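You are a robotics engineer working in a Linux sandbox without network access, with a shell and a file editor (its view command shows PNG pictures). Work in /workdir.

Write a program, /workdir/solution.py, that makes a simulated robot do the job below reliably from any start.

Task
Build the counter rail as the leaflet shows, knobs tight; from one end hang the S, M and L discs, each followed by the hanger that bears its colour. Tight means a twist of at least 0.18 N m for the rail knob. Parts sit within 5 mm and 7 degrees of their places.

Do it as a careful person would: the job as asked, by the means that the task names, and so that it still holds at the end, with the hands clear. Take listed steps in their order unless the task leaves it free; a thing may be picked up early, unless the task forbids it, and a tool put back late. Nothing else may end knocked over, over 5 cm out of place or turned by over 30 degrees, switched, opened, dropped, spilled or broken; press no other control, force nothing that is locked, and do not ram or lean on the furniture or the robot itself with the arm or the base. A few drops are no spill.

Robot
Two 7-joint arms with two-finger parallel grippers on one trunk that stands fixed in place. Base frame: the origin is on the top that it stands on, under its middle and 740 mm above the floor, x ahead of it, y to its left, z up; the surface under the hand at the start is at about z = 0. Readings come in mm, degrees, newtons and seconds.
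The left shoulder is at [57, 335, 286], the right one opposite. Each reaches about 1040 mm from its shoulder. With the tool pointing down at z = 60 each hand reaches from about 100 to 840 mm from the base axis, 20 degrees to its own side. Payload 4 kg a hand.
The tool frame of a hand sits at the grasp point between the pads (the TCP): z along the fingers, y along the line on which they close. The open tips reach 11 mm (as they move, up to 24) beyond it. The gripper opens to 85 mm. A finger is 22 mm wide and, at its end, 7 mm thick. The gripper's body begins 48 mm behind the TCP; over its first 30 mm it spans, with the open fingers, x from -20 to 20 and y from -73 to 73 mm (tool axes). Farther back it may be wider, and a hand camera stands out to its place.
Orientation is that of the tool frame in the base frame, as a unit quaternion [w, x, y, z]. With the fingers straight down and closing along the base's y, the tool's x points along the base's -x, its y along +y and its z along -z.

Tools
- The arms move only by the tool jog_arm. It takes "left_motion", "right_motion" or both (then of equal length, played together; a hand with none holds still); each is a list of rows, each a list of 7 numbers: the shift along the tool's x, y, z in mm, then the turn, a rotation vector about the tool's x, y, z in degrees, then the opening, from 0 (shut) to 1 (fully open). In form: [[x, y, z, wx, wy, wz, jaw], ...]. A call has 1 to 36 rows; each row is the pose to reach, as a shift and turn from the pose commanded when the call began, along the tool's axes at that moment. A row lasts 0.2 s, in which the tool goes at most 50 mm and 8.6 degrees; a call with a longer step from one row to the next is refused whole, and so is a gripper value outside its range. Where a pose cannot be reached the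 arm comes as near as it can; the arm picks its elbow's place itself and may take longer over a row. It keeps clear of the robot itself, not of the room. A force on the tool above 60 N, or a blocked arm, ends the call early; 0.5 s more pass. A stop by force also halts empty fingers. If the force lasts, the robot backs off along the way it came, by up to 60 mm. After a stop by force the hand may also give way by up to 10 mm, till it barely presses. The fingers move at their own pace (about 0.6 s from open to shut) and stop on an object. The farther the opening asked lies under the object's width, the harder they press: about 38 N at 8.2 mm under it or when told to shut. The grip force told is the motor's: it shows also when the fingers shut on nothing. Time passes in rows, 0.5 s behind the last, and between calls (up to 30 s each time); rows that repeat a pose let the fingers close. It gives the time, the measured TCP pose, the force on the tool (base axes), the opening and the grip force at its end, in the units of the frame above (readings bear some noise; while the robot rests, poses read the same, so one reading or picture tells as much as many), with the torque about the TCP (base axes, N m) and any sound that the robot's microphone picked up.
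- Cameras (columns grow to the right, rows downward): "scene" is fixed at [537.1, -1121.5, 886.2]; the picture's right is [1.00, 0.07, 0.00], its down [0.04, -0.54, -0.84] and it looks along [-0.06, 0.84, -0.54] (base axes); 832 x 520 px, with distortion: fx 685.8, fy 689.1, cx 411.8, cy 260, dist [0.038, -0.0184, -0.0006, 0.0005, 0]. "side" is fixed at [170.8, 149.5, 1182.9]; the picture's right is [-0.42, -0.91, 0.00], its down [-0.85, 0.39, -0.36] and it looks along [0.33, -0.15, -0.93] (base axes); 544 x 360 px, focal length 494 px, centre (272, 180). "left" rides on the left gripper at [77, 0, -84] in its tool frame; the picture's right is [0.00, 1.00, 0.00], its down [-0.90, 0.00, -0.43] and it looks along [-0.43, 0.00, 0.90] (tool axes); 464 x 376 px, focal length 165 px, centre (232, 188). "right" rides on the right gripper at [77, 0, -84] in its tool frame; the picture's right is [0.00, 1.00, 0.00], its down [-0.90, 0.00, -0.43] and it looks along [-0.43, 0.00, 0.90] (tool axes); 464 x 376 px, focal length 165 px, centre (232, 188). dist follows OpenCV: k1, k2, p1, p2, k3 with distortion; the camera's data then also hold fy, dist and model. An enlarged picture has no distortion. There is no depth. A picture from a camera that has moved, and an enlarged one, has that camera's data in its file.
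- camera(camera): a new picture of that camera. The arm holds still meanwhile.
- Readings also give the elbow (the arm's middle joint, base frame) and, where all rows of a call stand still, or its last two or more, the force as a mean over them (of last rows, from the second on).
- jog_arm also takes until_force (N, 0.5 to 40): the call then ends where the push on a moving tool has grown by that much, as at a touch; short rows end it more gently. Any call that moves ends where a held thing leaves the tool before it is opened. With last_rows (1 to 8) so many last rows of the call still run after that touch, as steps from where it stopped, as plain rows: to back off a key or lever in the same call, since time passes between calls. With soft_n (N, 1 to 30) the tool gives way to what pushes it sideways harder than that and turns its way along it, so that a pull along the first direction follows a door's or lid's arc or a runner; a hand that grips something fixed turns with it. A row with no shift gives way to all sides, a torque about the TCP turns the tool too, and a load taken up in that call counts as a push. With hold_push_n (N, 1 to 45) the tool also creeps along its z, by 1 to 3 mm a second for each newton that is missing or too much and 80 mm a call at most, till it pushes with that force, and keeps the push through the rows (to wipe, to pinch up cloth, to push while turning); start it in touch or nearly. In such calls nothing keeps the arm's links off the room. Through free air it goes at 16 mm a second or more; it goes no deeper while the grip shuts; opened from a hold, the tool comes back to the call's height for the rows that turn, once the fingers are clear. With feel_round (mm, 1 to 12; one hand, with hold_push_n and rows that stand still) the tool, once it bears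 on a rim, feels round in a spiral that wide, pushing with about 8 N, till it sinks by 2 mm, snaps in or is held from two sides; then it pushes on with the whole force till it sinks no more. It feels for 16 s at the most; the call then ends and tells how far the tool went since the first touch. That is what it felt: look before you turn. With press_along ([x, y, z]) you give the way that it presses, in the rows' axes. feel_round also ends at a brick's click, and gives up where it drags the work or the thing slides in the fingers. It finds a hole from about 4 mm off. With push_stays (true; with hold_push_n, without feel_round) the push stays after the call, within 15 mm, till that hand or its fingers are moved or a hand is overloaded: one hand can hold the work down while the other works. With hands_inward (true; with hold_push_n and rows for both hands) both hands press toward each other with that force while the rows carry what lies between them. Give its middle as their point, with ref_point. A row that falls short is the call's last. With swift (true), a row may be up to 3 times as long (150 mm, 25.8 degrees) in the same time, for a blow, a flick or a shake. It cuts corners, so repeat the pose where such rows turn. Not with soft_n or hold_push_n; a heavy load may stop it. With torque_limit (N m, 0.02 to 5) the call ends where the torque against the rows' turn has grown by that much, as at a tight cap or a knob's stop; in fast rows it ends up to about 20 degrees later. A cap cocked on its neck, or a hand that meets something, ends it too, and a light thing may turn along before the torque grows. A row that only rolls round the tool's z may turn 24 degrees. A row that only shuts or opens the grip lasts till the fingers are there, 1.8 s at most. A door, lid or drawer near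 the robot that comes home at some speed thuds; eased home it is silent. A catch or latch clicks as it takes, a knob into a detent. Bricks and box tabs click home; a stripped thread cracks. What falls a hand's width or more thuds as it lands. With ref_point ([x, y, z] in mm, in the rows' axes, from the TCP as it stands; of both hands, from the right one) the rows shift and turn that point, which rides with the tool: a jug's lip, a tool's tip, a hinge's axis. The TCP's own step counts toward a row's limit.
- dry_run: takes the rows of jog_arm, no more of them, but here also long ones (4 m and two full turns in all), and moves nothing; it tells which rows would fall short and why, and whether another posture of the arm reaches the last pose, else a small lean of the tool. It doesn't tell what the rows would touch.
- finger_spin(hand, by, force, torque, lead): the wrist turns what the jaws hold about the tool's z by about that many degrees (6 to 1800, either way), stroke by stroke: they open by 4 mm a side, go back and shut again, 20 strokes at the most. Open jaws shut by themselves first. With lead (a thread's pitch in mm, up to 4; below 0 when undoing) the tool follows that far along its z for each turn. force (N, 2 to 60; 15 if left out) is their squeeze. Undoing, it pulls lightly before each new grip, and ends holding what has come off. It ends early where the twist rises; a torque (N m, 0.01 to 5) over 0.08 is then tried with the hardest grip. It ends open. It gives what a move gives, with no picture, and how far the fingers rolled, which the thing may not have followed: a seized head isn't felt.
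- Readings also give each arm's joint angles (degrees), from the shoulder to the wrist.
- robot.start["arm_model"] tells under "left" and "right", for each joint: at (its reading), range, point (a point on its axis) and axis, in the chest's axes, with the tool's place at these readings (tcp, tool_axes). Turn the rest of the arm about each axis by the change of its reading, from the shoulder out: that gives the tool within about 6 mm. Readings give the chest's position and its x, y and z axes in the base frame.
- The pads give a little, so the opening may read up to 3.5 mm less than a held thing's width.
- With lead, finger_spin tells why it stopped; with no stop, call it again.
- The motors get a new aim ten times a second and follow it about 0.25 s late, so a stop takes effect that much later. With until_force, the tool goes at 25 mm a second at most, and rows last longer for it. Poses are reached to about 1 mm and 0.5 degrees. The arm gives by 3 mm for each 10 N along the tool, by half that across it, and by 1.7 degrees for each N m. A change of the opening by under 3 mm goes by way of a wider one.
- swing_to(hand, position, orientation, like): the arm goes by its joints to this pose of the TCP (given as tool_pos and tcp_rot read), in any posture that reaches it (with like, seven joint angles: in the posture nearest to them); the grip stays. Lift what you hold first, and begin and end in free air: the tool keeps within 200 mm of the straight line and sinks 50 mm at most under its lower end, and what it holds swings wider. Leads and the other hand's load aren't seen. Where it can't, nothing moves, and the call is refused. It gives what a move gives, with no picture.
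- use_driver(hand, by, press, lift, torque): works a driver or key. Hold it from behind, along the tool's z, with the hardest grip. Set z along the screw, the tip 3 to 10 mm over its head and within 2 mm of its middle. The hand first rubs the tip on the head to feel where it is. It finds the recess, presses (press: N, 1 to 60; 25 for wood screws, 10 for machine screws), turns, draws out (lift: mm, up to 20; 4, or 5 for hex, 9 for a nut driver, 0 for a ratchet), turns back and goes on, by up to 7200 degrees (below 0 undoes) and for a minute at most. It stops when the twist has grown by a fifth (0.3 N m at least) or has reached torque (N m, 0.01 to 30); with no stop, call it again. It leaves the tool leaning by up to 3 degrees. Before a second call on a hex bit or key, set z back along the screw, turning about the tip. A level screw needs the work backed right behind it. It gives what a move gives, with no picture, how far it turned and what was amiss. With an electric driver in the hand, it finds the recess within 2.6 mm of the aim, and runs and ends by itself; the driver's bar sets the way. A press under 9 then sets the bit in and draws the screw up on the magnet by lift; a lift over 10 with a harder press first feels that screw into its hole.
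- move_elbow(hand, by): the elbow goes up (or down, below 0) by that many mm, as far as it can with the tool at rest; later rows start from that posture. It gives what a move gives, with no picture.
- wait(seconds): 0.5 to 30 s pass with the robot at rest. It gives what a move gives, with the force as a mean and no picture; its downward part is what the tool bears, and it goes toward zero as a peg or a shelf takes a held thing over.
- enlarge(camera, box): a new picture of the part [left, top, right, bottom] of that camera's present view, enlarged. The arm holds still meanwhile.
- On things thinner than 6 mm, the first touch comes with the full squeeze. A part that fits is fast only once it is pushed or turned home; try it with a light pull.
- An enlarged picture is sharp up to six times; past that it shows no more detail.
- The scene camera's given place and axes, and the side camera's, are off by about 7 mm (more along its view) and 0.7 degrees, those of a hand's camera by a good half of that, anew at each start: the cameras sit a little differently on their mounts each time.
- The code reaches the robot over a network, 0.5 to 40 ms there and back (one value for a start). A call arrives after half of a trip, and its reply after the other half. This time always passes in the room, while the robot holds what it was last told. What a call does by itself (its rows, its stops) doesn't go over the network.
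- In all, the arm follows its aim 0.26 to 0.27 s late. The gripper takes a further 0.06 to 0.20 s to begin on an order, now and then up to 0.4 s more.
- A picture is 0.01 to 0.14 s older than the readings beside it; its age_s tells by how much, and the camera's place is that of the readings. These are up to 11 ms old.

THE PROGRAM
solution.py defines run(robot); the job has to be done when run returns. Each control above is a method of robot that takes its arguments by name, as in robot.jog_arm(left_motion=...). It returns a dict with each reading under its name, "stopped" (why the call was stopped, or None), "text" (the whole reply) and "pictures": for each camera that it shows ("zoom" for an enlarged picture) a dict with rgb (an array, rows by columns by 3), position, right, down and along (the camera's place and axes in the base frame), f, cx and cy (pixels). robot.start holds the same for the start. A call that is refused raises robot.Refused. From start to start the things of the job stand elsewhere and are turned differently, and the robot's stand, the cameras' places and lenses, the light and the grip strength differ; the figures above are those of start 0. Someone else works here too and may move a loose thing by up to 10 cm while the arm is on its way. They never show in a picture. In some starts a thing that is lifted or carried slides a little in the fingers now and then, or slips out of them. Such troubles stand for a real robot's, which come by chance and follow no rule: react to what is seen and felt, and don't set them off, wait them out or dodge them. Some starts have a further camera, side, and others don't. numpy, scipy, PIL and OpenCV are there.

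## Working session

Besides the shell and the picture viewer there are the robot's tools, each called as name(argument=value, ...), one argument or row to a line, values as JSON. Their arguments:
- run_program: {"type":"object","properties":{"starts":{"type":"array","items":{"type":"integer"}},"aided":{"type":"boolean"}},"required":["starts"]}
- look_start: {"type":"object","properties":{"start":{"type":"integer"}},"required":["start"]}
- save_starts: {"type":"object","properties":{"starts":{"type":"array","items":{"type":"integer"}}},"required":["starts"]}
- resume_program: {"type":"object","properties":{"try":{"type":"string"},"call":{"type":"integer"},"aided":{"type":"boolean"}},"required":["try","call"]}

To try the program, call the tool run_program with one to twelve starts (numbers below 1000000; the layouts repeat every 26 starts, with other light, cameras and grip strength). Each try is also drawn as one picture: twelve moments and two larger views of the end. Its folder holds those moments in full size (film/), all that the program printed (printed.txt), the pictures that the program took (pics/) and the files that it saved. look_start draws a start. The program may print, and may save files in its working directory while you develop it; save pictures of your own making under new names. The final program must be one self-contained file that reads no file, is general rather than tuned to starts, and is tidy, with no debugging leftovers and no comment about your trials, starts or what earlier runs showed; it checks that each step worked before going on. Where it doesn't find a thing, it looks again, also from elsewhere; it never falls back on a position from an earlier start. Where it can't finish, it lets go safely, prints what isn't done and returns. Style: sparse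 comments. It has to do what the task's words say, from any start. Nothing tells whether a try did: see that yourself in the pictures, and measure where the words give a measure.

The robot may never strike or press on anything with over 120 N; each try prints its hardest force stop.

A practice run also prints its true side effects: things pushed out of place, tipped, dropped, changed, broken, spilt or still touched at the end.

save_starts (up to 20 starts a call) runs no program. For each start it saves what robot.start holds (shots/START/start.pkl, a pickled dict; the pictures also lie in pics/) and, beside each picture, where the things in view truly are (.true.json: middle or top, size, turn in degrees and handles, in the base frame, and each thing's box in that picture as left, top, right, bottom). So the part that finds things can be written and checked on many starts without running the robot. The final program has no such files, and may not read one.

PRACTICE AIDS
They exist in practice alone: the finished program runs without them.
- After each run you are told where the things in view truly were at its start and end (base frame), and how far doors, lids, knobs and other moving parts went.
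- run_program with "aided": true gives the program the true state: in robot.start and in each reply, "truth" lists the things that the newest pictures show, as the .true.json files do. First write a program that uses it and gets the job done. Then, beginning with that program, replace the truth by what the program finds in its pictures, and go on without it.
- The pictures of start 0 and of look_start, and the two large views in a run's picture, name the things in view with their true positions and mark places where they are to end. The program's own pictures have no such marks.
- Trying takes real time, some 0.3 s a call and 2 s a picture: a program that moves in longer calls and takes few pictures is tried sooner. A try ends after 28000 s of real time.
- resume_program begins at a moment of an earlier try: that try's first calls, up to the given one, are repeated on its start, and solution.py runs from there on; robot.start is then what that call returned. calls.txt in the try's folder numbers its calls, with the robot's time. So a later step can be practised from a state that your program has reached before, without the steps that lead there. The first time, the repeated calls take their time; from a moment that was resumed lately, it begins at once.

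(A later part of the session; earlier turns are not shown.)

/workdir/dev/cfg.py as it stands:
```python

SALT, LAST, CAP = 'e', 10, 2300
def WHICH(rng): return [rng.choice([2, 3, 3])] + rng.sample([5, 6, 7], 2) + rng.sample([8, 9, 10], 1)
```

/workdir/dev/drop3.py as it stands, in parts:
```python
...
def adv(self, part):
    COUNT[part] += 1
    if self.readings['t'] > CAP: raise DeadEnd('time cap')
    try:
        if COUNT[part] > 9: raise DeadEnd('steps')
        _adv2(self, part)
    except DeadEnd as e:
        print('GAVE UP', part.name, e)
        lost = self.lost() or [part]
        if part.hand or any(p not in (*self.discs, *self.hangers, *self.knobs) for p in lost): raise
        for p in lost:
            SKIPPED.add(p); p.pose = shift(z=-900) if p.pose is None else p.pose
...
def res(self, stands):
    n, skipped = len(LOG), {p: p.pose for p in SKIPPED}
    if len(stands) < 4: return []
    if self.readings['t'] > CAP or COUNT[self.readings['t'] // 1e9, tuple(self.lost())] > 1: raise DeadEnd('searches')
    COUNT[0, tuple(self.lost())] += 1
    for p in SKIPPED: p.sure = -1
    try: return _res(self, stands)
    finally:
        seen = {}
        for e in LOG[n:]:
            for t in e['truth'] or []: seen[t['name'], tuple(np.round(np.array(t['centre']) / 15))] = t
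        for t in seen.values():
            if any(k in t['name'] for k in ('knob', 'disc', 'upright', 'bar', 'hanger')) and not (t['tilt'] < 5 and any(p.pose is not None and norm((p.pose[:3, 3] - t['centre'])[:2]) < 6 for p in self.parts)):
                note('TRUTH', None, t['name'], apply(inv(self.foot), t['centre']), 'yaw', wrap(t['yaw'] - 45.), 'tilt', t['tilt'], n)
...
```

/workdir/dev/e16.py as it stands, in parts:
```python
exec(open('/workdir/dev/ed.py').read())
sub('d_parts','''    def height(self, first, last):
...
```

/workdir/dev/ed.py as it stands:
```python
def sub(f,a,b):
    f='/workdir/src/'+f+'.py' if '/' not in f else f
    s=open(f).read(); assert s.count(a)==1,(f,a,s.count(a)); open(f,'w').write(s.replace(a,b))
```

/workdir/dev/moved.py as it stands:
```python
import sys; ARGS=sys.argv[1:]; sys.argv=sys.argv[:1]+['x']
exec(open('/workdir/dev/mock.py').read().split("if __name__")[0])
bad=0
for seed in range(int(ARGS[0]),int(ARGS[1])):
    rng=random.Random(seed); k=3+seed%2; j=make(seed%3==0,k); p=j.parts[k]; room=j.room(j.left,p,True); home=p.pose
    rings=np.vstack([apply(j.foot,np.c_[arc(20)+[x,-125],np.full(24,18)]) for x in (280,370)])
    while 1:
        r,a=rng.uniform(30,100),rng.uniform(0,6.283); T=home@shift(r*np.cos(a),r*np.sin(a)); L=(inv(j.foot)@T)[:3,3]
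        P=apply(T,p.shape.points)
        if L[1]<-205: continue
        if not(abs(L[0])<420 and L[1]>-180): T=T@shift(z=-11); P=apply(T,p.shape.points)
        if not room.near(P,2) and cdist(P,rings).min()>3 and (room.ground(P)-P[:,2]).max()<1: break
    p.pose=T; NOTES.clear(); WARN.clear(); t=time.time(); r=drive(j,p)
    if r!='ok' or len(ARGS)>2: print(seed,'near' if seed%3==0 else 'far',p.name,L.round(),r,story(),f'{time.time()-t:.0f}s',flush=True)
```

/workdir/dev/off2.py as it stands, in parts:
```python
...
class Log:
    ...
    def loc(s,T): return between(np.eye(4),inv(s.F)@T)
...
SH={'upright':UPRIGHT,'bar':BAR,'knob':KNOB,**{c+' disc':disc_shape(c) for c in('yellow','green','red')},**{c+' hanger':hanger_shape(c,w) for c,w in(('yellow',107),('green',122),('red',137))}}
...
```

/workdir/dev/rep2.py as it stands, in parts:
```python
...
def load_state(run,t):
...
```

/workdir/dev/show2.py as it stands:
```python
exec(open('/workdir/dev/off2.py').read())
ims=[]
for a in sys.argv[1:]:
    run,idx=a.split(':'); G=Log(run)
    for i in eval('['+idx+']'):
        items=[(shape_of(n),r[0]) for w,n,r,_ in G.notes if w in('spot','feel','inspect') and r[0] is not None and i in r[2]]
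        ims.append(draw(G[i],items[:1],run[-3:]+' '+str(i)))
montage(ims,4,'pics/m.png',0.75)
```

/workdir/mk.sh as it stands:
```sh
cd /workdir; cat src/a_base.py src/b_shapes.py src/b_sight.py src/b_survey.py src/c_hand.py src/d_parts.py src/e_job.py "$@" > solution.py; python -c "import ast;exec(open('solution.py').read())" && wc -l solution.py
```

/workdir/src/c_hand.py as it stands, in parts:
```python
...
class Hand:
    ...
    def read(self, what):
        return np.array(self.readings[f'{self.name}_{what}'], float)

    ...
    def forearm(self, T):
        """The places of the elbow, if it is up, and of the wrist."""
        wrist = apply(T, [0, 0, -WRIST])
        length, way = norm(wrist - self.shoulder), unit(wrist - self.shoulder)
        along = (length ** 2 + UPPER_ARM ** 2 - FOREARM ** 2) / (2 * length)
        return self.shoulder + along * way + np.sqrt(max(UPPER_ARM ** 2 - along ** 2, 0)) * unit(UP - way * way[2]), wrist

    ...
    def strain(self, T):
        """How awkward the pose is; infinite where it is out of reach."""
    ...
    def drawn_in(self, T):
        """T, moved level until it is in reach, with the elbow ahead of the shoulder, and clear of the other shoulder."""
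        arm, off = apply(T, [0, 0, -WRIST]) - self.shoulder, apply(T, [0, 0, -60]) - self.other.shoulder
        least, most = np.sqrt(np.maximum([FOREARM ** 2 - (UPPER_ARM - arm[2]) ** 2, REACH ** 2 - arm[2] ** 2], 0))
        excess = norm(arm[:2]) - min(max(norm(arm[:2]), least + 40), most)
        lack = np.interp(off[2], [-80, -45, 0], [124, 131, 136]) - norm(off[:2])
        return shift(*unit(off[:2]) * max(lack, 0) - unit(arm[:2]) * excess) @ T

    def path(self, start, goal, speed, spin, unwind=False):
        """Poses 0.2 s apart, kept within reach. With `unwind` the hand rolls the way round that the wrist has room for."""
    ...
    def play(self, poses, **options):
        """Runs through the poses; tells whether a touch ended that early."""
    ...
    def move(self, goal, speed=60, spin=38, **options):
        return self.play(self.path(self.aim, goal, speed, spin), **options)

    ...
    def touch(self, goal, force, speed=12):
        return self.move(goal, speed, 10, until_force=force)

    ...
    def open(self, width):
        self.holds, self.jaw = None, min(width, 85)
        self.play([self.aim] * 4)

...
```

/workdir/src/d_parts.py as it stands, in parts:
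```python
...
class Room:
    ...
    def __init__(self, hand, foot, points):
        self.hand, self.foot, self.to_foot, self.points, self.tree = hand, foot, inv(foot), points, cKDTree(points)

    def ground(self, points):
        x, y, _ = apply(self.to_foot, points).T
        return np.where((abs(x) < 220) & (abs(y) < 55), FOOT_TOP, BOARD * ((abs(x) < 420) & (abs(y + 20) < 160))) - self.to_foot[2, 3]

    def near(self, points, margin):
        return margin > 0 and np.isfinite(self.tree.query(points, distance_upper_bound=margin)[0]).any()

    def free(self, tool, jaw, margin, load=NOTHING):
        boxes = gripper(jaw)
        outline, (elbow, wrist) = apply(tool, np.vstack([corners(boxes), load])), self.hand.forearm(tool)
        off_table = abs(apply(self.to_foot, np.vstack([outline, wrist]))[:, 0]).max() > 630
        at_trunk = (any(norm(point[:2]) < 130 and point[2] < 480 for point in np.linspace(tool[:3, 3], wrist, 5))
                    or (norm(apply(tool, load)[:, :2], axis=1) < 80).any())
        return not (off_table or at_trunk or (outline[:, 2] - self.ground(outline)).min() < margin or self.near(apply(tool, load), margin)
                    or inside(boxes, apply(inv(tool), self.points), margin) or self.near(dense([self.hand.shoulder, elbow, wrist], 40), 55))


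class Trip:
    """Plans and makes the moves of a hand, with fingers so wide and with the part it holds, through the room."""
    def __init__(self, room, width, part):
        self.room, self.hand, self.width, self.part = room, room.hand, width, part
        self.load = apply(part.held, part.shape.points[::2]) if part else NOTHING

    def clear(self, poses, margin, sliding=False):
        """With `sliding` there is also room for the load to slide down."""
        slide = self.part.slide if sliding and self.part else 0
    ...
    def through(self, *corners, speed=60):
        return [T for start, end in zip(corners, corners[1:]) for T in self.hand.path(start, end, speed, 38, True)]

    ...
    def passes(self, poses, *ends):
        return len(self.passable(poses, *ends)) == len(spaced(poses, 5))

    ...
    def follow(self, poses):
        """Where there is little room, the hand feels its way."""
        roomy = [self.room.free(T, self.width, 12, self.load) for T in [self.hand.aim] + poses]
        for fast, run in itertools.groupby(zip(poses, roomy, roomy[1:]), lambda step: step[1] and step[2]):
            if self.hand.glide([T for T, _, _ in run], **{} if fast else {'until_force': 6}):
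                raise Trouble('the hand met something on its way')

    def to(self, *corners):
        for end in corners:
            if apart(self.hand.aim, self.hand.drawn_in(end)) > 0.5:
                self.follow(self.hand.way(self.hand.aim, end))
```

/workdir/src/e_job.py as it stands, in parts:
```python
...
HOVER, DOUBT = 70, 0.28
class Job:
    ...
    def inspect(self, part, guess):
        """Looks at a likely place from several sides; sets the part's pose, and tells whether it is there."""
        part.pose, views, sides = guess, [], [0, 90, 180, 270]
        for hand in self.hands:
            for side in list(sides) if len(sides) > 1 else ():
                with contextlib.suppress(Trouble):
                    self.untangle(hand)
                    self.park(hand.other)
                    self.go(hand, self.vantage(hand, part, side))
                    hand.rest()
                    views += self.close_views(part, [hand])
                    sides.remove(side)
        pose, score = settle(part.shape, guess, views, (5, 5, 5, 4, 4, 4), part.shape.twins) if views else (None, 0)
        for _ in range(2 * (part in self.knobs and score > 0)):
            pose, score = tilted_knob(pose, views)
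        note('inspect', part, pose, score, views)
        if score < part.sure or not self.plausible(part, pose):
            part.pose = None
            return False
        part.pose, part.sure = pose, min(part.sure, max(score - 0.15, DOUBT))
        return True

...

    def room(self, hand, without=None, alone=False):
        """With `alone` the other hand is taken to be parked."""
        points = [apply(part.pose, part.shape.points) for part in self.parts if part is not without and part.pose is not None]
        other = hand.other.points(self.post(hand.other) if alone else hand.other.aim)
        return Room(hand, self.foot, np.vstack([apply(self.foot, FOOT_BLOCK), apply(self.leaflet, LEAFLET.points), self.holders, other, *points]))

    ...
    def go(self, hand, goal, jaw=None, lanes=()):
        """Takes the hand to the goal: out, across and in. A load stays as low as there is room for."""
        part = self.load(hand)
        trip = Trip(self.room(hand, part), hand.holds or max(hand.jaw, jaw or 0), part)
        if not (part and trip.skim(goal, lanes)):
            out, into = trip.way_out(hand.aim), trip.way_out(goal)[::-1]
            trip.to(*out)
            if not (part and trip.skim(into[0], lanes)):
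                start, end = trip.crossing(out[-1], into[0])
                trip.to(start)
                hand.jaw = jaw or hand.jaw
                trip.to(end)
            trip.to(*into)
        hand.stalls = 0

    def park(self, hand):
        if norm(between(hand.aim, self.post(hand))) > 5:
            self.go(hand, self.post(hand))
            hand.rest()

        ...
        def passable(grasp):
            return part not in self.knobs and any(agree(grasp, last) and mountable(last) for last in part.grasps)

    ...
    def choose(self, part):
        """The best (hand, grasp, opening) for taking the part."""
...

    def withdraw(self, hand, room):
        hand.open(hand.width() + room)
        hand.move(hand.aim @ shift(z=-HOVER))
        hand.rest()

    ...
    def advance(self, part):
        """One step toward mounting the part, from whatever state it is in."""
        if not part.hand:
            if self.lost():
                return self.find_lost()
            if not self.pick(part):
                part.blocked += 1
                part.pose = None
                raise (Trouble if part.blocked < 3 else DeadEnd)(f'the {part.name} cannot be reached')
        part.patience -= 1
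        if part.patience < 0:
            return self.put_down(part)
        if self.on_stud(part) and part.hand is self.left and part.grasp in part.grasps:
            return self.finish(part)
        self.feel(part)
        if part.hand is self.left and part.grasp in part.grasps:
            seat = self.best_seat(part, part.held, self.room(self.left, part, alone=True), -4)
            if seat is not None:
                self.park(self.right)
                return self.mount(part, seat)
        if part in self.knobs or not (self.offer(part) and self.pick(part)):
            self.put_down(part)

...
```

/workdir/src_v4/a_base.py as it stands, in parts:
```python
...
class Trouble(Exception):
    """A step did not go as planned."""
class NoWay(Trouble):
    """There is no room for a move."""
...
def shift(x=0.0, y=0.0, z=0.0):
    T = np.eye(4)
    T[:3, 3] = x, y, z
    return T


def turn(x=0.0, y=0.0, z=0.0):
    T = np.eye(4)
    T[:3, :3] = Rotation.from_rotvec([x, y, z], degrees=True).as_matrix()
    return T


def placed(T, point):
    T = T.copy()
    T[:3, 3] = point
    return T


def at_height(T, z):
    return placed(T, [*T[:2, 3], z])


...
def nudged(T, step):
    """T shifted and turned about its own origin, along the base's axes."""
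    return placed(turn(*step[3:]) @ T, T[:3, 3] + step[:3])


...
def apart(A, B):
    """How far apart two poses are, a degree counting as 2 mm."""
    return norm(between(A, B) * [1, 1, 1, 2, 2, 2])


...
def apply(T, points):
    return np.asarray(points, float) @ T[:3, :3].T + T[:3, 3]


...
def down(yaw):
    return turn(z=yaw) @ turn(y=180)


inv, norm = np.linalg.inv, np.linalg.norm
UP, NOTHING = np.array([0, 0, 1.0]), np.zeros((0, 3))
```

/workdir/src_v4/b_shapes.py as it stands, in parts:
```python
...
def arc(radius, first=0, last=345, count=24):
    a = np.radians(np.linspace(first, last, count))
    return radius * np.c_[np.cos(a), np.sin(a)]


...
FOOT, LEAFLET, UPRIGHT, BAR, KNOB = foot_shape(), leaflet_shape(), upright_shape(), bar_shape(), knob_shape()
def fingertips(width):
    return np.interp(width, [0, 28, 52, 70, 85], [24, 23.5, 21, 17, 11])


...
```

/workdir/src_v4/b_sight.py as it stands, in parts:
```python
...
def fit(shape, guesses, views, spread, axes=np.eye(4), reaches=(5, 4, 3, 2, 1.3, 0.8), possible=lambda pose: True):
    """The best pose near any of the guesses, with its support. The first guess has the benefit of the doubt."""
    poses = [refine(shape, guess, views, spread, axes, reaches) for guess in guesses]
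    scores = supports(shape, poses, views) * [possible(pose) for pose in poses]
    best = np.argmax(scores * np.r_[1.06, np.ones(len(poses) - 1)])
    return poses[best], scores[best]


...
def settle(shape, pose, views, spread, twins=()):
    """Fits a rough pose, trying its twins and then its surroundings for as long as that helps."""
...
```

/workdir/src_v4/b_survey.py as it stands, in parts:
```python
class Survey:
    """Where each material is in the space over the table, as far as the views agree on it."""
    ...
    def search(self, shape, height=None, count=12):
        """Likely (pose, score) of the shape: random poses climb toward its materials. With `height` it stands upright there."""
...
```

```bash
cd /workdir; export OMP_NUM_THREADS=1; cat > dev/q403.py <<'E'
import sys; sys.argv=sys.argv[:1]+['x']
exec(open("/workdir/dev/rep2.py").read().split("if __name__=='__main__':\n    G,J")[0])
G,J,by,st=load_state('041_start403',279); p=by['bar']
p.pose=[r[0] for w,n,r,_ in G.notes if w=='inspect'][0]; p.hand=None
print(G.loc(p.pose))
base=p.pose
for y in (-62,-66,-70,-75,-80,-82,-86,-90,-95,-100):
  out=[]
  for roll in (-90,0,90):
    p.pose=G.F@shift(0,y,21 if roll==0 else 22)@turn(x=roll)
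    h,g,gap=J.choose(p)
    out.append((roll,h and h.name,gap,g and g.cost))
  print(y,out)
E
python dev/q403.py; python dev/show2.py 041_start403:$(grep -m1 "inspect bar" runs/041_start403/printed.txt | sed -E 's/.*pics ([0-9]+)-([0-9]+).*/*range(\1,\2+1)/')
```

```text
[  0.4 -82.3  22.  -89.2   0.2  -0.2]
-62 [(-90, None, None, None), (0, None, None, None), (90, None, None, None)]
-66 [(-90, None, None, None), (0, None, None, None), (90, None, None, None)]
-70 [(-90, None, None, None), (0, None, None, None), (90, None, None, None)]
-75 [(-90, None, None, None), (0, None, None, None), (90, None, None, None)]
-80 [(-90, None, None, None), (0, 'left', 16, 15), (90, None, None, None)]
-82 [(-90, None, None, None), (0, 'left', 16, 15), (90, None, None, None)]
-86 [(-90, 'right', 28, 45), (0, 'left', 16, 15), (90, 'right', 28, 45)]
-90 [(-90, 'right', 40, 45), (0, 'left', 34, 15), (90, 'right', 28, 45)]
-95 [(-90, 'right', 40, 45), (0, 'left', 34, 15), (90, 'right', 40, 45)]
-100 [(-90, 'right', 40, 45), (0, 'left', 34, 15), (90, 'right', 40, 45)]
```

View /workdir/pics/m.png

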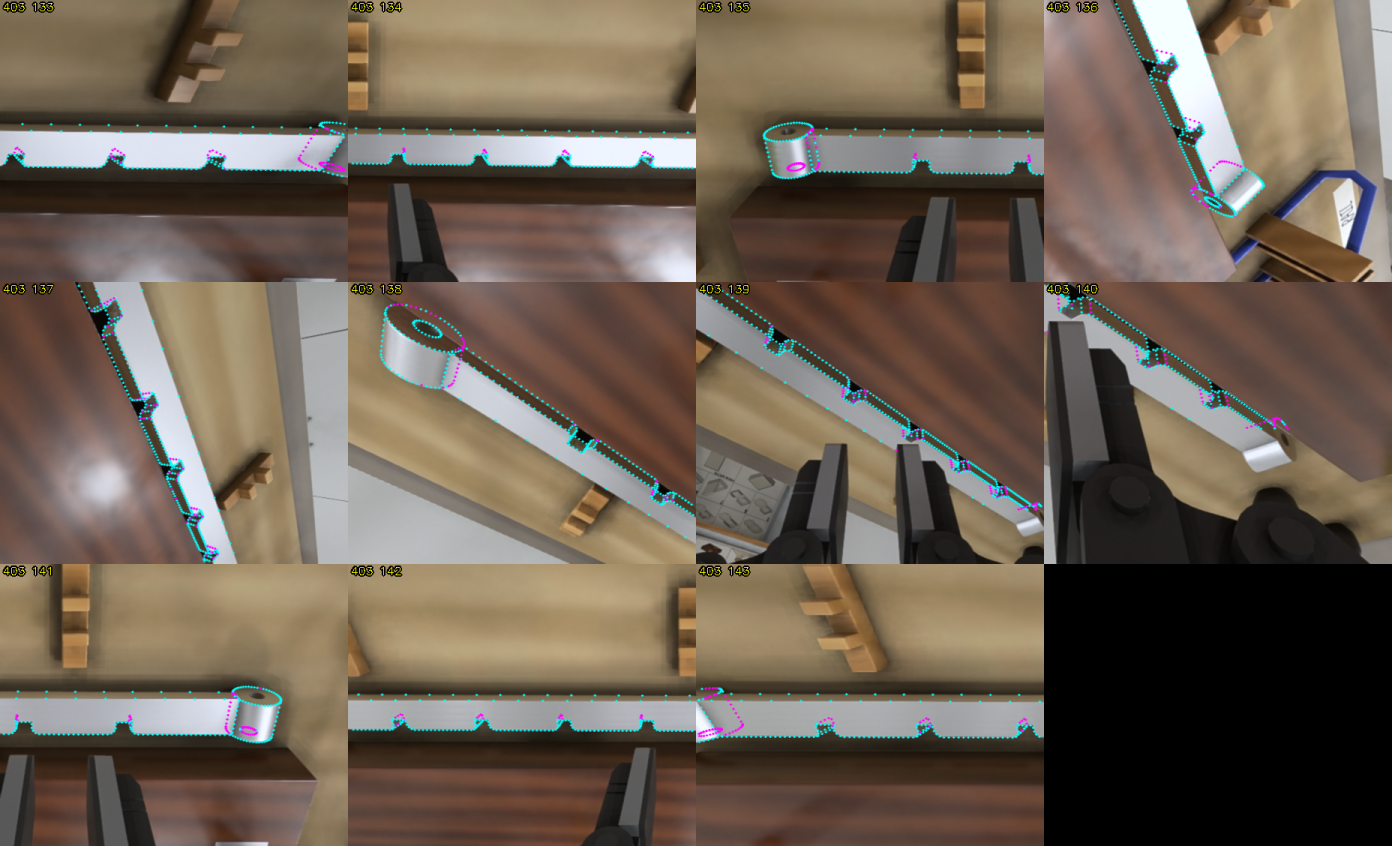

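```bash
cd /workdir; export OMP_NUM_THREADS=1; cat > dev/qway.py <<'E'
import sys; A=sys.argv[1:]; sys.argv=sys.argv[:1]+['x']
exec(open("/workdir/dev/rep2.py").read().split("if __name__=='__main__':\n    G,J")[0])
G,J,by,st=load_state(A[0],float(A[1])); p=by[A[2]]; h=p.hand
room=J.room(h,p); trip=Trip(room,h.holds,p); T=h.aim
P=apply(T@p.held,p.shape.points); d,i=room.tree.query(P); k=d.argmin()
L=apply(inv(J.foot),P); print('bbox',L.min(0),L.max(0),'nearest',d[k],L[k],'free0',room.free(T,h.holds,-1.5,trip.load),'strain',h.strain(T), 'base',T[:3,3])
for q in J.parts:
    if q.pose is not None: print(q.name,G.loc(q.pose))
def way_out(self,T,seed,n,sig):
        rng, ways = np.random.default_rng(seed), [[T]]
        for k, aim in enumerate([nudged(T, step) for step in rng.normal([0, 0, 40, 0, 0, 0], sig, (n, 6))]):
            way = min(ways, key=lambda way: apart(way[-1], aim))
            reached = self.passable([way[-1]] + self.through(way[-1], aim), T)
            if len(reached) > 2 and self.hand.strain(reached[-2]) < np.inf:
                ways.append(way + reached[-2:][:1])
                if self.passes([ways[-1][-1]] + self.through(ways[-1][-1], at_height(ways[-1][-1], max(T[2, 3], 480))), T):
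                    return k,len(ways),[G.loc(x)[:3].round().tolist() for x in ways[-1]]
        return None,len(ways)
for seed,sig in ((1,[70,70,60,20,20,30]),(2,[70,70,40,6,6,20]),(3,[70,70,40,3,3,10])):
    t=time.time(); print(sig,way_out(trip,T,seed,500,sig),time.time()-t,flush=True)
E
(timeout 280 python dev/qway.py 041_start401 1279 'green hanger' > /tmp/a.txt 2>&1 &) ; timeout 280 python dev/qway.py 041_start402 1564 'green hanger'; sleep 5; cat /tmp/a.txt
```

```text
bbox [-378.4   45.1    1.7] [-203.5  285.    35.3] nearest 0.5983465619615005 [-283.1  113.9   22.7] free0 False strain 5.096798922462089 base [  97.4 -118.5   37.8]
first upright [-189.8   -0.4  194.4    0.2   -0.4   89.5]
second upright [ 190.2   -0.4  194.6    0.2    0.6 -179.9]
bar [  0.2  -1.  205.1   1.1  -0.    0. ]
first knob [-190.1   -0.2  234.8   -0.5   -0.2 -130.9]
second knob [190.4  -0.3 234.9  -0.1  -0.4 -90.5]
yellow disc [-124.5   -0.6  201.9    0.2   -0.1    0.5]
green disc [-319.6  320.  -900.2    0.    -0.   -45. ]
red disc [-319.6  320.  -900.2    0.    -0.   -45. ]
yellow hanger [-74.8  -0.8 191.5   2.9   0.1  -0. ]
green hanger [-226.7  193.3    7.4  -16.9   94.5    6.5]
red hanger [-279.2  -20.   139.    -0.     0.5    0. ]
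[70, 70, 60, 20, 20, 30] (None, 1) 3.824498176574707
[70, 70, 40, 6, 6, 20] (None, 1) 3.2295305728912354
[70, 70, 40, 3, 3, 10] (None, 1) 3.0873239040374756
bbox [-183.8  -36.6   13.7] [-31.1 200.   96.8] nearest 3.08327042905637 [-79.7  12.1  71.8] free0 True strain 2.8747588970158913 base [311.6 -19.5  60.1]
first upright [-190.1   -0.1  194.1   -0.1   -0.6  179.7]
second upright [190.1   0.1 194.    0.2  -0.3  90.1]
bar [ -0.3  -0.1 204.9  -0.1  -2.  179.9]
first knob [-189.5    0.3  234.4   -0.8   -0.3 -131.1]
second knob [190.    0.4 234.7   0.   -0.  -90.7]
yellow disc [-124.2   -0.   201.7   -0.6   -0.7  179.9]
green disc [-25.7   0.6 201.6  -0.1  -0.5  -0.1]
red disc [ 75.9  -0.2 201.7  -0.5   0.7 179.9]
yellow hanger [-75.4   0.2 191.6   2.4   0.1   0.1]
green hanger [-160.8   80.4   38.5  -15.6  -97.7   14.3]
red hanger [-279.2  -20.   138.9   -0.1    0.5    0. ]
[70, 70, 60, 20, 20, 30] (None, 74) 7.693028688430786
[70, 70, 40, 6, 6, 20] (None, 38) 6.133625030517578
```

```bash
cd /workdir; export OMP_NUM_THREADS=1; cp -r src src_v5; cat /tmp/a.txt | tail -1
python - <<'E'
exec(open('dev/ed.py').read())
sub('d_parts',"""        self.hand, self.foot, self.to_foot, self.points, self.tree = hand, foot, inv(foot), points, cKDTree(points)
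""","""        self.hand, self.foot, self.to_foot, self.points, self.tree = hand, foot, inv(foot), points, cKDTree(points)
        self.trunk = 80
""")
sub('d_parts',"axis=1) < 80).any())","axis=1) < self.trunk).any())")
sub('d_parts',"""if part else NOTHING

    def clear""","""if part else NOTHING
        room.trunk = norm(apply(self.hand.aim, self.load)[:, :2], axis=1).min(initial=room.trunk + 2) - 2

    def clear""")
E
sed -i 's/for seed,sig in .*/for seed,sig in eval(A[3]):/; s/seed,500,sig/seed,int(A[4]),sig/' dev/qway.py
(timeout 280 python dev/qway.py 041_start401 1279 'green hanger' '[(1,[70,70,60,20,20,30]),(2,[90,90,60,10,10,30]),(2,[60,60,60,30,30,40])]' 2000 > /tmp/a.txt 2>&1 &) ; timeout 280 python dev/qway.py 041_start402 1564 'green hanger' '[(1,[70,70,60,20,20,30]),(2,[70,70,60,20,20,30]),(2,[90,90,60,10,10,30])]' 400 | grep -v -E "upright|knob|disc|bar|hanger"; sleep 100; tail -n 3 /tmp/a.txt
```

```text
[70, 70, 40, 3, 3, 10] (None, 20) 5.240945816040039
bbox [-378.4   45.1    1.7] [-203.5  285.    35.3] nearest 0.5983465619615005 [-283.1  113.9   22.7] free0 True strain 5.096798922462089 base [  97.4 -118.5   37.8]
[70, 70, 60, 20, 20, 30] (None, 2) 3.2604711055755615
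[70, 70, 60, 20, 20, 30] (None, 1) 3.521939992904663
[90, 90, 60, 10, 10, 30] (None, 1) 3.6314334869384766
[70, 70, 60, 20, 20, 30] (None, 155) 29.549068450927734
[90, 90, 60, 10, 10, 30] (None, 91) 25.066590070724487
[60, 60, 60, 30, 30, 40] (None, 214) 39.15752029418945
```

```bash
cd /workdir; export OMP_NUM_THREADS=1
python - <<'E'
exec(open('dev/ed.py').read())
sub('e_job',"def room(self, hand, without=None, alone=False):","def room(self, hand, *without, alone=False):")
sub('e_job',"if part is not without and part.pose is not None]","if part not in without and part.pose is not None]")
sub('e_job',"""            out, into = trip.way_out(hand.aim), trip.way_out(goal)[::-1]
            trip.to(*out)
""","""            into = trip.way_out(goal)[::-1]
            try:
                out = trip.way_out(hand.aim)
            except NoWay:
                # Hangers give way, so as a last resort the load is eased past them.
                out = Trip(self.room(hand, part, *self.hangers), trip.width, part).way_out(hand.aim)
            trip.to(*out)
""")
sub('e_job',"""        for _ in range(2 * (part in self.knobs and score > 0)):
""","""        if part in self.discs and views and score < part.sure:
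            found = [pose for pose, _ in Survey(views, self.foot, [part.colour]).search(part.shape)]
            pose, score = settle(part.shape, fit(part.shape, [pose, *found], views, spread)[0], views, spread, part.shape.twins)
        for _ in range(2 * (part in self.knobs and score > 0)):
""")
sub('e_job',"pose, score = settle(part.shape, guess, views, (5, 5, 5, 4, 4, 4), part.shape.twins) if views else (None, 0)","pose, score = settle(part.shape, guess, views, spread, part.shape.twins) if views else (None, 0)")
sub('e_job',"part.pose, views, sides = guess, [], [0, 90, 180, 270]","part.pose, views, sides, spread = guess, [], [0, 90, 180, 270], (5, 5, 5, 4, 4, 4)")
sub('e_job',"""    def withdraw(self, hand, room):
""","""    def draw_out(self, part):
        \"\"\"Slides a part that lies flat, with no room for a grasp, to where there is some; tells whether that could be tried.\"\"\"
        hand, pose, points = self.left, part.pose, apply(part.pose, part.shape.points)
        room, middle = self.room(hand, part, alone=True), points.mean(0)
        tops = points[norm((points - middle)[:, :2], axis=1) < 15, 2]
        if np.ptp(points[:, 2]) > 26 or not len(tops):
            return False
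        tools = sorted((placed(self.foot @ down(yaw), [*middle[:2], tops.max() + fingertips(0)]) for yaw in range(0, 360, 45)), key=hand.strain)
        for length, way in itertools.product((12, 24, 34), arc(1, -90, 225, 8) @ self.foot[:3, :2].T):
            slide = shift(*length * way)
            tool = next((tool for tool in tools if all(hand.strain(T) < np.inf and room.free(T, 1, 0) for T in (tool, slide @ tool))), None)
            part.pose = slide @ pose
            if tool is not None and not room.near(apply(slide, points), 1.5) and self.choose(part)[0]:
                break
        else:
            return False
        part.pose = pose
        self.park(hand.other)
        self.go(hand, tool @ shift(z=-HOVER), 1)
        hand.touch(tool @ shift(z=4), 3, speed=25)
        hand.play([hand.aim] * 2 + hand.path(hand.aim, slide @ hand.aim, 10, 10), hold_push_n=7)
        hand.move(hand.aim @ shift(z=-HOVER))
        hand.open(85)
        self.inspect(part, slide @ pose)
        return True

    def withdraw(self, hand, room):
""")
sub('e_job',"""                part.blocked += 1
                part.pose = None
""","""                part.blocked += 1
                if part.blocked < 4 and self.draw_out(part):
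                    return
                part.pose = None
""")
E
grep -n "self.room(" src/e_job.py | cut -c1-140; grep -n "\.room(" dev/*.py | cut -c1-120 | head; cat > dev/q403b.py <<'E'
import sys; sys.argv=sys.argv[:1]+['x']
exec(open("/workdir/dev/rep2.py").read().split("if __name__=='__main__':\n    G,J")[0])
G,J,by,st=load_state('041_start403',279); p=by['bar']; p.hand=None
for h in J.hands: h.holds=None; h.jaw=85
def insp(part,guess): part.pose=guess; print('inspect',G.loc(guess)); return True
J.inspect=insp
for y in (-66,-75,-82,70):
    p.pose=G.F@shift(0,y,22)@turn(x=-90); t=time.time()
    print(y,J.draw_out(p),time.time()-t)
E
python dev/q403b.py
```

```text
125:        room, points = self.room(self.left, part, alone=True), apply(pose, part.shape.points)
175:        room, around = self.room(hand), self.room(hand, part)
278:        trip = Trip(self.room(hand, part), hand.holds or max(hand.jaw, jaw or 0), part)
285:                out = Trip(self.room(hand, part, *self.hangers), trip.width, part).way_out(hand.aim)
347:        room, every = self.room(self.left, part, alone=True), part.grasps + part.spare
370:            options, room = [], self.room(hand, alone=not part.hand)
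433:        room, middle = self.room(hand, part, alone=True), points.mean(0)
478:        rooms, load = {hand: self.room(hand, part, alone=True) for hand in self.hands}, apply(part.held, part.shape.points)
499:        hand, room = part.hand, self.room(part.hand, part)
618:            seat = self.best_seat(part, part.held, self.room(self.left, part, alone=True), -4)
dev/e13.py:7:        trip = Trip(self.room(hand, part), hand.holds or max(hand.jaw, jaw or 0), apply(part.held, part.sha
dev/mock.py:54:    room=j.room(j.left,p,True)
dev/moved.py:5:    rng=random.Random(seed); k=3+seed%2; j=make(seed%3==0,k); p=j.parts[k]; room=j.room(j.left,p,True); h
dev/qway.py:4:room=J.room(h,p); trip=Trip(room,h.holds,p); T=h.aim
dev/rep2.py:16:    p=J.load(h); room=J.room(h,p)
-66 False 0.04274582862854004
   left 12 -1,-17,275 0,-32,275 0,-47,275 0,-62,275 [  0 -72 275] load 99 hand 157 arm 164 {}
   left 5 0,-72,244 0,-72,213 0,-72,182 0,-72,151 0,-72,120 [  0 -72 120] load 99 hand 55 arm 151 {}
   left 15 0,-72,115 0,-72,100 0,-72,85 0,-72,71 0,-72,56 [  0 -72  46] load 99 hand 1 arm 138 {'until_force': 3}
   left 9 0,-72,46 0,-73,46 0,-77,46 0,-80,46 0,-84,46 [  0 -84  46] load 99 hand 1 arm 134 {'hold_push_n': 7}
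   left 6 0,-84,58 0,-84,69 0,-84,81 0,-84,93 0,-84,104 0,-84,116 [  0 -84 116] load 99 hand 8 arm 137 {}
inspect [  0. -87.  22. -90.   0.   0.]
-75 True 1.4840357303619385
   left 15 0,-79,115 0,-79,100 0,-79,85 0,-79,71 0,-79,56 [  0 -79  46] load 99 hand 1 arm 136 {'until_force': 3}
   left 9 0,-79,46 0,-80,46 0,-84,46 0,-87,46 0,-91,46 [  0 -91  46] load 99 hand 1 arm 132 {'hold_push_n': 7}
   left 6 0,-91,58 0,-91,69 0,-91,81 0,-91,93 0,-91,104 0,-91,116 [  0 -91 116] load 99 hand 8 arm 134 {}
inspect [  0. -94.  22. -90.   0.   0.]
-82 True 0.8643417358398438
   left 5 0,-58,120 0,-25,120 0,8,120 0,40,120 0,73,120 [  0  73 120] load 99 hand 55 arm 155 {}
   left 15 0,73,115 0,73,100 0,73,85 0,73,71 0,73,56 [ 0 73 46] load 99 hand 1 arm 169 {'until_force': 3}
   left 15 0,73,46 3,76,46 7,80,46 11,84,46 14,88,46 [17 90 46] load 99 hand 0 arm 169 {'hold_push_n': 7}
   left 6 17,90,58 17,90,69 17,90,81 17,90,93 17,90,104 17,90,116 [ 17  90 116] load 99 hand 8 arm 173 {}
inspect [ 17.  87.  22. -90.   0.   0.]
70 True 2.2870185375213623
```

```bash
cd /workdir; export OMP_NUM_THREADS=1; (timeout 250 python dev/rep2.py 041_start401 1279 'green hanger' 1 > /tmp/a.txt 2>&1 &) ; (timeout 250 python dev/rep2.py 041_start402 1564 'green hanger' 1 2>&1 | tail -20 | cut -c1-200); sleep 10; cut -c1-200 /tmp/a.txt; grep -n "patience" dev/mock.py dev/rep2.py | head -3
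```

```text
1563.5
   right 2 -334,167,40 -334,167,47 [-334  167   47] load 0 hand 41 arm 127 {}
   right 6 -328,170,56 -322,172,66 -316,175,75 -310,177,85 -304,180,95 -298,182,104 [-298  182  104] load 99 hand 11 arm 131 {}
put35/68
1279.0
   right 5 -116,92,78 -118,98,96 -121,105,114 -123,111,132 -126,117,150 [-126  117  150] load 0 hand 21 arm 185 {'until_force': 6}
   right 2 -130,124,146 -135,132,143 [-135  132  143] load 1 hand 40 arm 198 {'until_force': 6}
   right 3 -137,139,162 -137,139,182 -137,139,202 [-137  139  202] load 1 hand 57 arm 214 {'until_force': 6}
   right 3 -137,139,222 -137,139,242 -137,139,262 [-137  139  262] load 16 hand 75 arm 248 {}
   right 9 -146,138,262 -165,136,262 -184,134,262 -203,131,262 -222,129,262 [-222  129  262] load 41 hand 85 arm 248 {}
   right 5 -222,129,240 -222,129,218 -222,129,196 -222,129,175 -222,129,153 [-222  129  153] load 21 hand 51 arm 220 {}
   right 3 -222,129,131 -222,129,109 -222,129,88 [-222  129   88] load 7 hand 42 arm 171 {'until_force': 6}
   right 9 -222,129,84 -222,129,76 -222,129,68 -222,129,60 -222,129,52 [-222  129   52] load 1 hand 34 arm 150 {'until_force': 3}
   right 6 -219,133,68 -217,136,79 -215,139,90 -212,142,101 -210,146,112 -207,149,123 [-207  149  123] load 99 hand 5 arm 157 {}
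put20/68
```

```bash
cd /workdir; export OMP_NUM_THREADS=1
python - <<'E'
exec(open('dev/ed.py').read())
sub('e_job',"""            tool = next((tool for tool in tools if all(hand.strain(T) < np.inf and room.free(T, 1, 0) for T in (tool, slide @ tool))), None)
""","""            tool = next((tool for tool in shift(*4 * way) @ tools if all(hand.strain(T) < np.inf and room.free(T, 1, 0) for T in (tool, slide @ tool))), None)
""")
E
sed -i 's/J.room(j.left,p,True)/XX/; s/j.room(j.left,p,True)/j.room(j.left,p,alone=True)/' dev/mock.py dev/moved.py
python dev/q403b.py | grep -v left
cat > dev/qway2.py <<'E'
import sys; A=sys.argv[1:]; sys.argv=sys.argv[:1]+['x']
exec(open("/workdir/dev/rep2.py").read().split("if __name__=='__main__':\n    G,J")[0])
G,J,by,st=load_state(A[0],float(A[1])); p=by[A[2]]; h=p.hand
room=J.room(h,p,*J.hangers); trip=Trip(room,h.holds,p); T=h.aim
print('trunk',room.trunk)
for up in (0,5,10,20,40,80,160,300):
    U=shift(z=up)@T; P=apply(U,trip.load); d,i=room.tree.query(P); k=d.argmin(); L=apply(inv(J.foot),P)
    e,w=h.forearm(U)
    print(up,'near',d[k].round(1),L[k],'ground',(P[:,2]-room.ground(P)).min().round(1),'free',room.free(U,h.holds,0,trip.load),room.free(U,h.holds,4,trip.load),'nol',room.free(U,h.holds,4),'strain',h.strain(U),'drawn',(h.drawn_in(U)-U)[:3,3],w, norm(P[:,:2],axis=1).min())
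E
python dev/qway2.py 041_start402 1564 'green hanger'
```

```text
inspect [  0. -90.  22. -90.   0.   0.]
-66 True 2.4328298568725586
inspect [  0. -87.  22. -90.   0.   0.]
-75 True 0.9855911731719971
inspect [  0. -94.  22. -90.   0.   0.]
-82 True 1.0000476837158203
inspect [ 17.  87.  22. -90.   0.   0.]
70 True 2.660106658935547
trunk 48.96678892913095
0 near 1.4 [-290.9   63.4   30.4] ground 1.7 free True False nol True strain 5.096798922462089 drawn [0. 0. 0.] [165.6  43.9 292.3] 50.96678892913095
5 near 1.0 [-290.3   68.5   31.7] ground 6.7 free True False nol True strain 5.10085744610409 drawn [0. 0. 0.] [165.6  43.9 297.3] 50.96678892913095
10 near 1.7 [-290.3   68.5   36.7] ground 11.7 free True False nol True strain 5.104884564985913 drawn [0. 0. 0.] [165.6  43.9 302.3] 50.96678892913095
20 near 1.0 [-290.9   63.4   50.4] ground 21.7 free True False nol True strain 5.112843221432587 drawn [0. 0. 0.] [165.6  43.9 312.3] 50.96678892913095
40 near 2.7 [-290.3   68.5   66.7] ground 41.7 free True False nol True strain 5.12837401591258 drawn [0. 0. 0.] [165.6  43.9 332.3] 50.96678892913095
80 near 41.5 [-291.3   79.8  103.8] ground 81.7 free True True nol True strain 5.1579238037559465 drawn [0. 0. 0.] [165.6  43.9 372.3] 50.96678892913095
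160 near 102.2 [-213.2  211.1  163.5] ground 161.7 free True True nol True strain 5.2120060481018005 drawn [0. 0. 0.] [165.6  43.9 452.3] 50.96678892913095
300 near 135.3 [-292.5   54.9  328.6] ground 301.7 free True True nol True strain 10.513419877855153 drawn [0. 0. 0.] [165.6  43.9 592.3] 50.96678892913095
```

```bash
cd /workdir; export OMP_NUM_THREADS=1
python - <<'E'
exec(open('dev/ed.py').read())
sub('e_job',"""            into = trip.way_out(goal)[::-1]
            try:
                out = trip.way_out(hand.aim)
            except NoWay:
                # Hangers give way, so as a last resort the load is eased past them.
                out = Trip(self.room(hand, part, *self.hangers), trip.width, part).way_out(hand.aim)
            trip.to(*out)
""","""            into, out = trip.way_out(goal)[::-1], self.way_out(trip)
            trip.to(*out)
""")
sub('e_job',"""    def park(self, hand):
""","""    def way_out(self, trip):
        \"\"\"A way out that is clear; failing that, one past hangers, which give way, or one that is clear for the hand alone.\"\"\"
        hand = trip.hand
        with contextlib.suppress(NoWay):
            return trip.way_out(hand.aim)
        with contextlib.suppress(NoWay):
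            return Trip(self.room(hand, trip.part, *self.hangers), trip.width, trip.part).way_out(hand.aim)
        return Trip(trip.room, trip.width, None).way_out(hand.aim)

    def park(self, hand):
""")
sub('d_parts',"raise Trouble('the hand met something on its way')","raise NoWay('the hand met something on its way')")
E
(timeout 250 python dev/rep2.py 041_start402 1564 'green hanger' 1 2>&1 | tail -20 | cut -c1-200)
cat > dev/q402b.py <<'E'
import sys; sys.argv=sys.argv[:1]+['x']
exec(open("/workdir/dev/rs.py").read().rsplit("if __name__",1)[0])
G=Log('041_start402'); shape=SH['red disc']; spread=(5,5,5,4,4,4)
for w,n,r,_ in G.notes:
    if w=='inspect' and n=='red disc':
        views=[G[i] for i in r[2]]
        for v in views: v.blockers+=[(inv(G.F),FOOT.solid)]
        found=[pose for pose,_ in Survey(views,G.F,['red']).search(shape)]
        pose,score=settle(shape,fit(shape,[r[0],*found],views,spread)[0],views,spread,shape.twins)
        print(G.loc(r[0])[:3],r[1],'->',G.loc(pose),score)
E
python dev/q402b.py; python dev/mock.py nom 2>&1 | tail -5 | cut -c1-200
```

```text
1563.5
   right 3 -334,167,59 -334,167,81 -334,167,102 [-334  167  102] load 0 hand 47 arm 135 {'until_force': 6}
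   right 10 -334,167,123 -334,167,166 -334,167,209 -334,167,252 -334,167,295 [-334  167  317] load 30 hand 89 arm 171 {}
   right 21 -315,157,317 -220,108,317 -124,58,317 -28,9,317 67,-41,317 [ 67 -41 317] load 42 hand 63 arm 247 {}
   right 9 87,-51,317 125,-70,317 163,-90,317 201,-110,317 240,-130,317 [ 240 -130  317] load 52 hand 85 arm 247 {}
   right 5 240,-130,295 240,-130,273 240,-130,251 240,-130,230 240,-130,208 [ 240 -130  208] load 47 hand 32 arm 247 {}
   right 6 240,-130,186 240,-130,164 240,-130,142 240,-130,120 240,-130,99 240,-130,77 [ 240 -130   77] load 18 hand 8 arm 154 {'until_force': 6}
   right 10 240,-130,73 240,-130,66 240,-130,59 240,-130,52 240,-130,44 [ 240 -130   41] load 1 hand 12 arm 129 {'until_force': 3}
   right 6 233,-129,56 226,-128,66 220,-127,75 213,-126,85 207,-125,95 200,-124,104 [ 200 -124  104] load 99 hand 9 arm 138 {}
put35/68
[268.5 -17.   22.1] 0.10785530998805795 -> [261.3  -0.4  35.2  -5.9  52.6   3. ] 0.6647984495805038
[267.  -13.8  54.8] 0.07719918178828761 -> [261.2  -0.4  35.1  -5.9  52.6   2.9] 0.668474355447433
[252.1 -11.1  42.5] 0.15619401698262386 -> [252.1 -11.1  42.5  31.5  32.6  66.1] 0.15515713693437802
[266.5   4.   32.7] 0.16233968224595696 -> [261.3  -0.7  35.3  -5.8  52.7   2.7] 0.6376271457379619
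[256.4  19.7  66.4] 0.11509451225124567 -> [261.4  -0.5  35.3  -5.7  52.5   2.9] 0.6835429252926958
1 green disc ok l4/0 2.4s 20 []
1 red disc ok l4/0 1.1s 17 []
1 yellow hanger ok l6/26 1.8s 26 []
1 green hanger ok l6/26 2.3s 26 []
1 red hanger ok l6/26 2.6s 26 []
```

```bash
cd /workdir; sed -i 's/if COUNT\[part\] > 9/if COUNT[part] > 14/; s/tuple(self.lost())\] > 1/tuple(self.lost())] > 2/' dev/drop3.py; sed -i "s/'e', 10, 2300/'e', 10, 2600/" dev/cfg.py; sh mk.sh dev/trace.py dev/cfg.py dev/drop3.py
```

```text
1904 solution.py
```

run_program(
  starts=[403,401,406,407],
  aided=true,
)

```text
start 403: the program ran to its end; ended at 1409 s after 1084 calls; force stops 0; side effects: none; picture: runs/042_start403/film.png
truly, at the start (base frame, mm): rail upright middle [629.0, 290.0, 117.0], turned 45.0 degrees; rail upright middle [693.0, 354.0, 117.0], turned 45.0 degrees; notched bar middle [580.0, -57.0, 29.0], turned 45.0 degrees; yellow size disc middle [774.0, 293.0, 48.0], turned 45.0 degrees; small child hanger middle [266.0, -215.0, 86.0], turned 45.0 degrees; green size disc middle [697.0, 216.0, 48.0], turned 45.0 degrees; medium child hanger middle [227.0, -254.0, 86.0], turned 45.0 degrees; red size disc middle [735.0, 255.0, 48.0], turned 45.0 degrees; large child hanger middle [304.0, -176.0, 86.0], turned 45.0 degrees; rail knob middle [774.0, 145.0, 25.0], turned 45.0 degrees; rail knob middle [838.0, 209.0, 25.0], turned 45.0 degrees; rail foot middle [488.0, 35.0, 26.0], turned 45.0 degrees; rail board middle [502.0, 21.0, 32.0], turned 45.0 degrees
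truly, at the end (base frame, mm): rail upright middle [353.0, -99.0, 121.0], turned 45.0 degrees; rail upright middle [622.0, 170.0, 121.0], turned -45.0 degrees; notched bar middle [488.0, 35.0, 205.0], turned 45.0 degrees; yellow size disc middle [400.0, -53.0, 202.0], turned 45.0 degrees; small child hanger middle [434.0, -17.0, 139.0], turned 45.0 degrees; green size disc middle [470.0, 17.0, 202.0], turned 45.0 degrees; medium child hanger middle [506.0, 53.0, 139.0], turned 41.0 degrees; red size disc middle [542.0, 89.0, 202.0], turned 45.0 degrees; large child hanger middle [576.0, 124.0, 139.0], turned 45.0 degrees; rail knob middle [353.0, -99.0, 235.0], turned 156.0 degrees; rail knob middle [622.0, 170.0, 235.0], turned -91.0 degrees; rail leaflet middle [274.0, 203.0, 133.0], turned 44.0 degrees

start 401: the program ran to its end; ended at 1350 s after 1102 calls; force stops 0; side effects: disc small on the floor; picture: runs/042_start401/film.png
truly, at the start (base frame, mm): rail upright middle [594.0, 254.0, 117.0], turned 45.0 degrees; rail upright middle [658.0, 318.0, 117.0], turned 45.0 degrees; notched bar middle [544.0, -92.0, 29.0], turned 45.0 degrees; yellow size disc middle [739.0, 258.0, 48.0], turned 45.0 degrees; small child hanger middle [230.0, -251.0, 86.0], turned 45.0 degrees; green size disc middle [661.0, 180.0, 48.0], turned 45.0 degrees; medium child hanger middle [191.0, -290.0, 86.0], turned 45.0 degrees; red size disc middle [700.0, 219.0, 48.0], turned 45.0 degrees; large child hanger middle [269.0, -212.0, 86.0], turned 45.0 degrees; rail knob middle [739.0, 109.0, 25.0], turned 45.0 degrees; rail knob middle [803.0, 173.0, 25.0], turned 45.0 degrees; rail foot middle [453.0, 0.0, 26.0], turned 45.0 degrees; rail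 board middle [467.0, -14.0, 32.0], turned 45.0 degrees
truly, at the end (base frame, mm): rail upright middle [318.0, -134.0, 121.0], turned 45.0 degrees; rail upright middle [587.0, 134.0, 121.0], turned 45.0 degrees; notched bar middle [453.0, 0.0, 205.0], turned 45.0 degrees; yellow size disc middle [1281.0, -415.0, -703.0], turned 46.0 degrees; small child hanger middle [398.0, -52.0, 139.0], turned 45.0 degrees; green size disc middle [436.0, -18.0, 202.0], turned 46.0 degrees; medium child hanger middle [469.0, 18.0, 139.0], turned 45.0 degrees; red size disc middle [507.0, 54.0, 202.0], turned 45.0 degrees; large child hanger middle [540.0, 90.0, 139.0], turned 45.0 degrees; rail knob middle [318.0, -134.0, 235.0], turned -160.0 degrees; rail knob middle [587.0, 134.0, 235.0], turned -160.0 degrees; rail leaflet middle [289.0, 245.0, 133.0], turned 41.0 degrees

start 406: the program ran to its end; ended at 1835 s after 1385 calls; force stops 0; side effects: rail knob0 on the floor; picture: runs/042_start406/film.png
truly, at the start (base frame, mm): rail upright middle [629.0, 290.0, 117.0], turned 45.0 degrees; rail upright middle [693.0, 353.0, 117.0], turned 45.0 degrees; notched bar middle [580.0, -57.0, 29.0], turned 45.0 degrees; yellow size disc middle [774.0, 293.0, 48.0], turned 45.0 degrees; small child hanger middle [266.0, -215.0, 86.0], turned 45.0 degrees; green size disc middle [697.0, 216.0, 48.0], turned 45.0 degrees; medium child hanger middle [227.0, -254.0, 86.0], turned 45.0 degrees; red size disc middle [735.0, 254.0, 48.0], turned 45.0 degrees; large child hanger middle [304.0, -176.0, 86.0], turned 45.0 degrees; rail knob middle [774.0, 145.0, 25.0], turned 45.0 degrees; rail knob middle [838.0, 208.0, 25.0], turned 45.0 degrees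; rail foot middle [488.0, 35.0, 26.0], turned 45.0 degrees; rail board middle [502.0, 21.0, 32.0], turned 45.0 degrees
truly, at the end (base frame, mm): rail upright middle [354.0, -99.0, 121.0], turned 45.0 degrees; rail upright middle [622.0, 169.0, 121.0], turned -45.0 degrees; notched bar middle [488.0, 35.0, 205.0], turned 45.0 degrees; yellow size disc middle [401.0, -52.0, 202.0], turned 44.0 degrees; small child hanger middle [435.0, -17.0, 139.0], turned 34.0 degrees; green size disc middle [471.0, 17.0, 202.0], turned 45.0 degrees; medium child hanger middle [504.0, 54.0, 139.0], turned 45.0 degrees; red size disc middle [541.0, 88.0, 202.0], turned 45.0 degrees; large child hanger middle [575.0, 125.0, 139.0], turned 45.0 degrees; rail knob middle [1431.0, -506.0, -726.0], turned 86.0 degrees; rail knob middle [622.0, 169.0, 235.0], turned -102.0 degrees

start 407: the program ran to its end; ended at 1267 s after 1022 calls; force stops 0; side effects: none; picture: runs/042_start407/film.png
truly, at the start (base frame, mm): rail upright middle [629.0, 290.0, 117.0], turned 45.0 degrees; rail upright middle [693.0, 353.0, 117.0], turned 45.0 degrees; notched bar middle [580.0, -57.0, 29.0], turned 45.0 degrees; yellow size disc middle [774.0, 293.0, 48.0], turned 45.0 degrees; small child hanger middle [266.0, -215.0, 86.0], turned 45.0 degrees; green size disc middle [697.0, 216.0, 48.0], turned 45.0 degrees; medium child hanger middle [227.0, -254.0, 86.0], turned 45.0 degrees; red size disc middle [735.0, 254.0, 48.0], turned 45.0 degrees; large child hanger middle [304.0, -176.0, 86.0], turned 45.0 degrees; rail knob middle [774.0, 145.0, 25.0], turned 45.0 degrees; rail knob middle [838.0, 208.0, 25.0], turned 45.0 degrees; rail foot middle [488.0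, 35.0, 26.0], turned 45.0 degrees; rail board middle [502.0, 21.0, 32.0], turned 45.0 degrees
truly, at the end (base frame, mm): rail upright middle [353.0, -99.0, 121.0], turned 45.0 degrees; rail upright middle [622.0, 170.0, 121.0], turned -45.0 degrees; notched bar middle [488.0, 35.0, 205.0], turned 45.0 degrees; yellow size disc middle [399.0, -54.0, 202.0], turned 46.0 degrees; small child hanger middle [433.0, -17.0, 139.0], turned 45.0 degrees; green size disc middle [470.0, 17.0, 202.0], turned 45.0 degrees; medium child hanger middle [504.0, 54.0, 139.0], turned 45.0 degrees; red size disc middle [540.0, 87.0, 202.0], turned 45.0 degrees; large child hanger middle [574.0, 125.0, 139.0], turned 45.0 degrees; rail knob middle [353.0, -99.0, 235.0], turned -168.0 degrees; rail knob middle [622.0, 170.0, 235.0], turned -127.0 degrees
```

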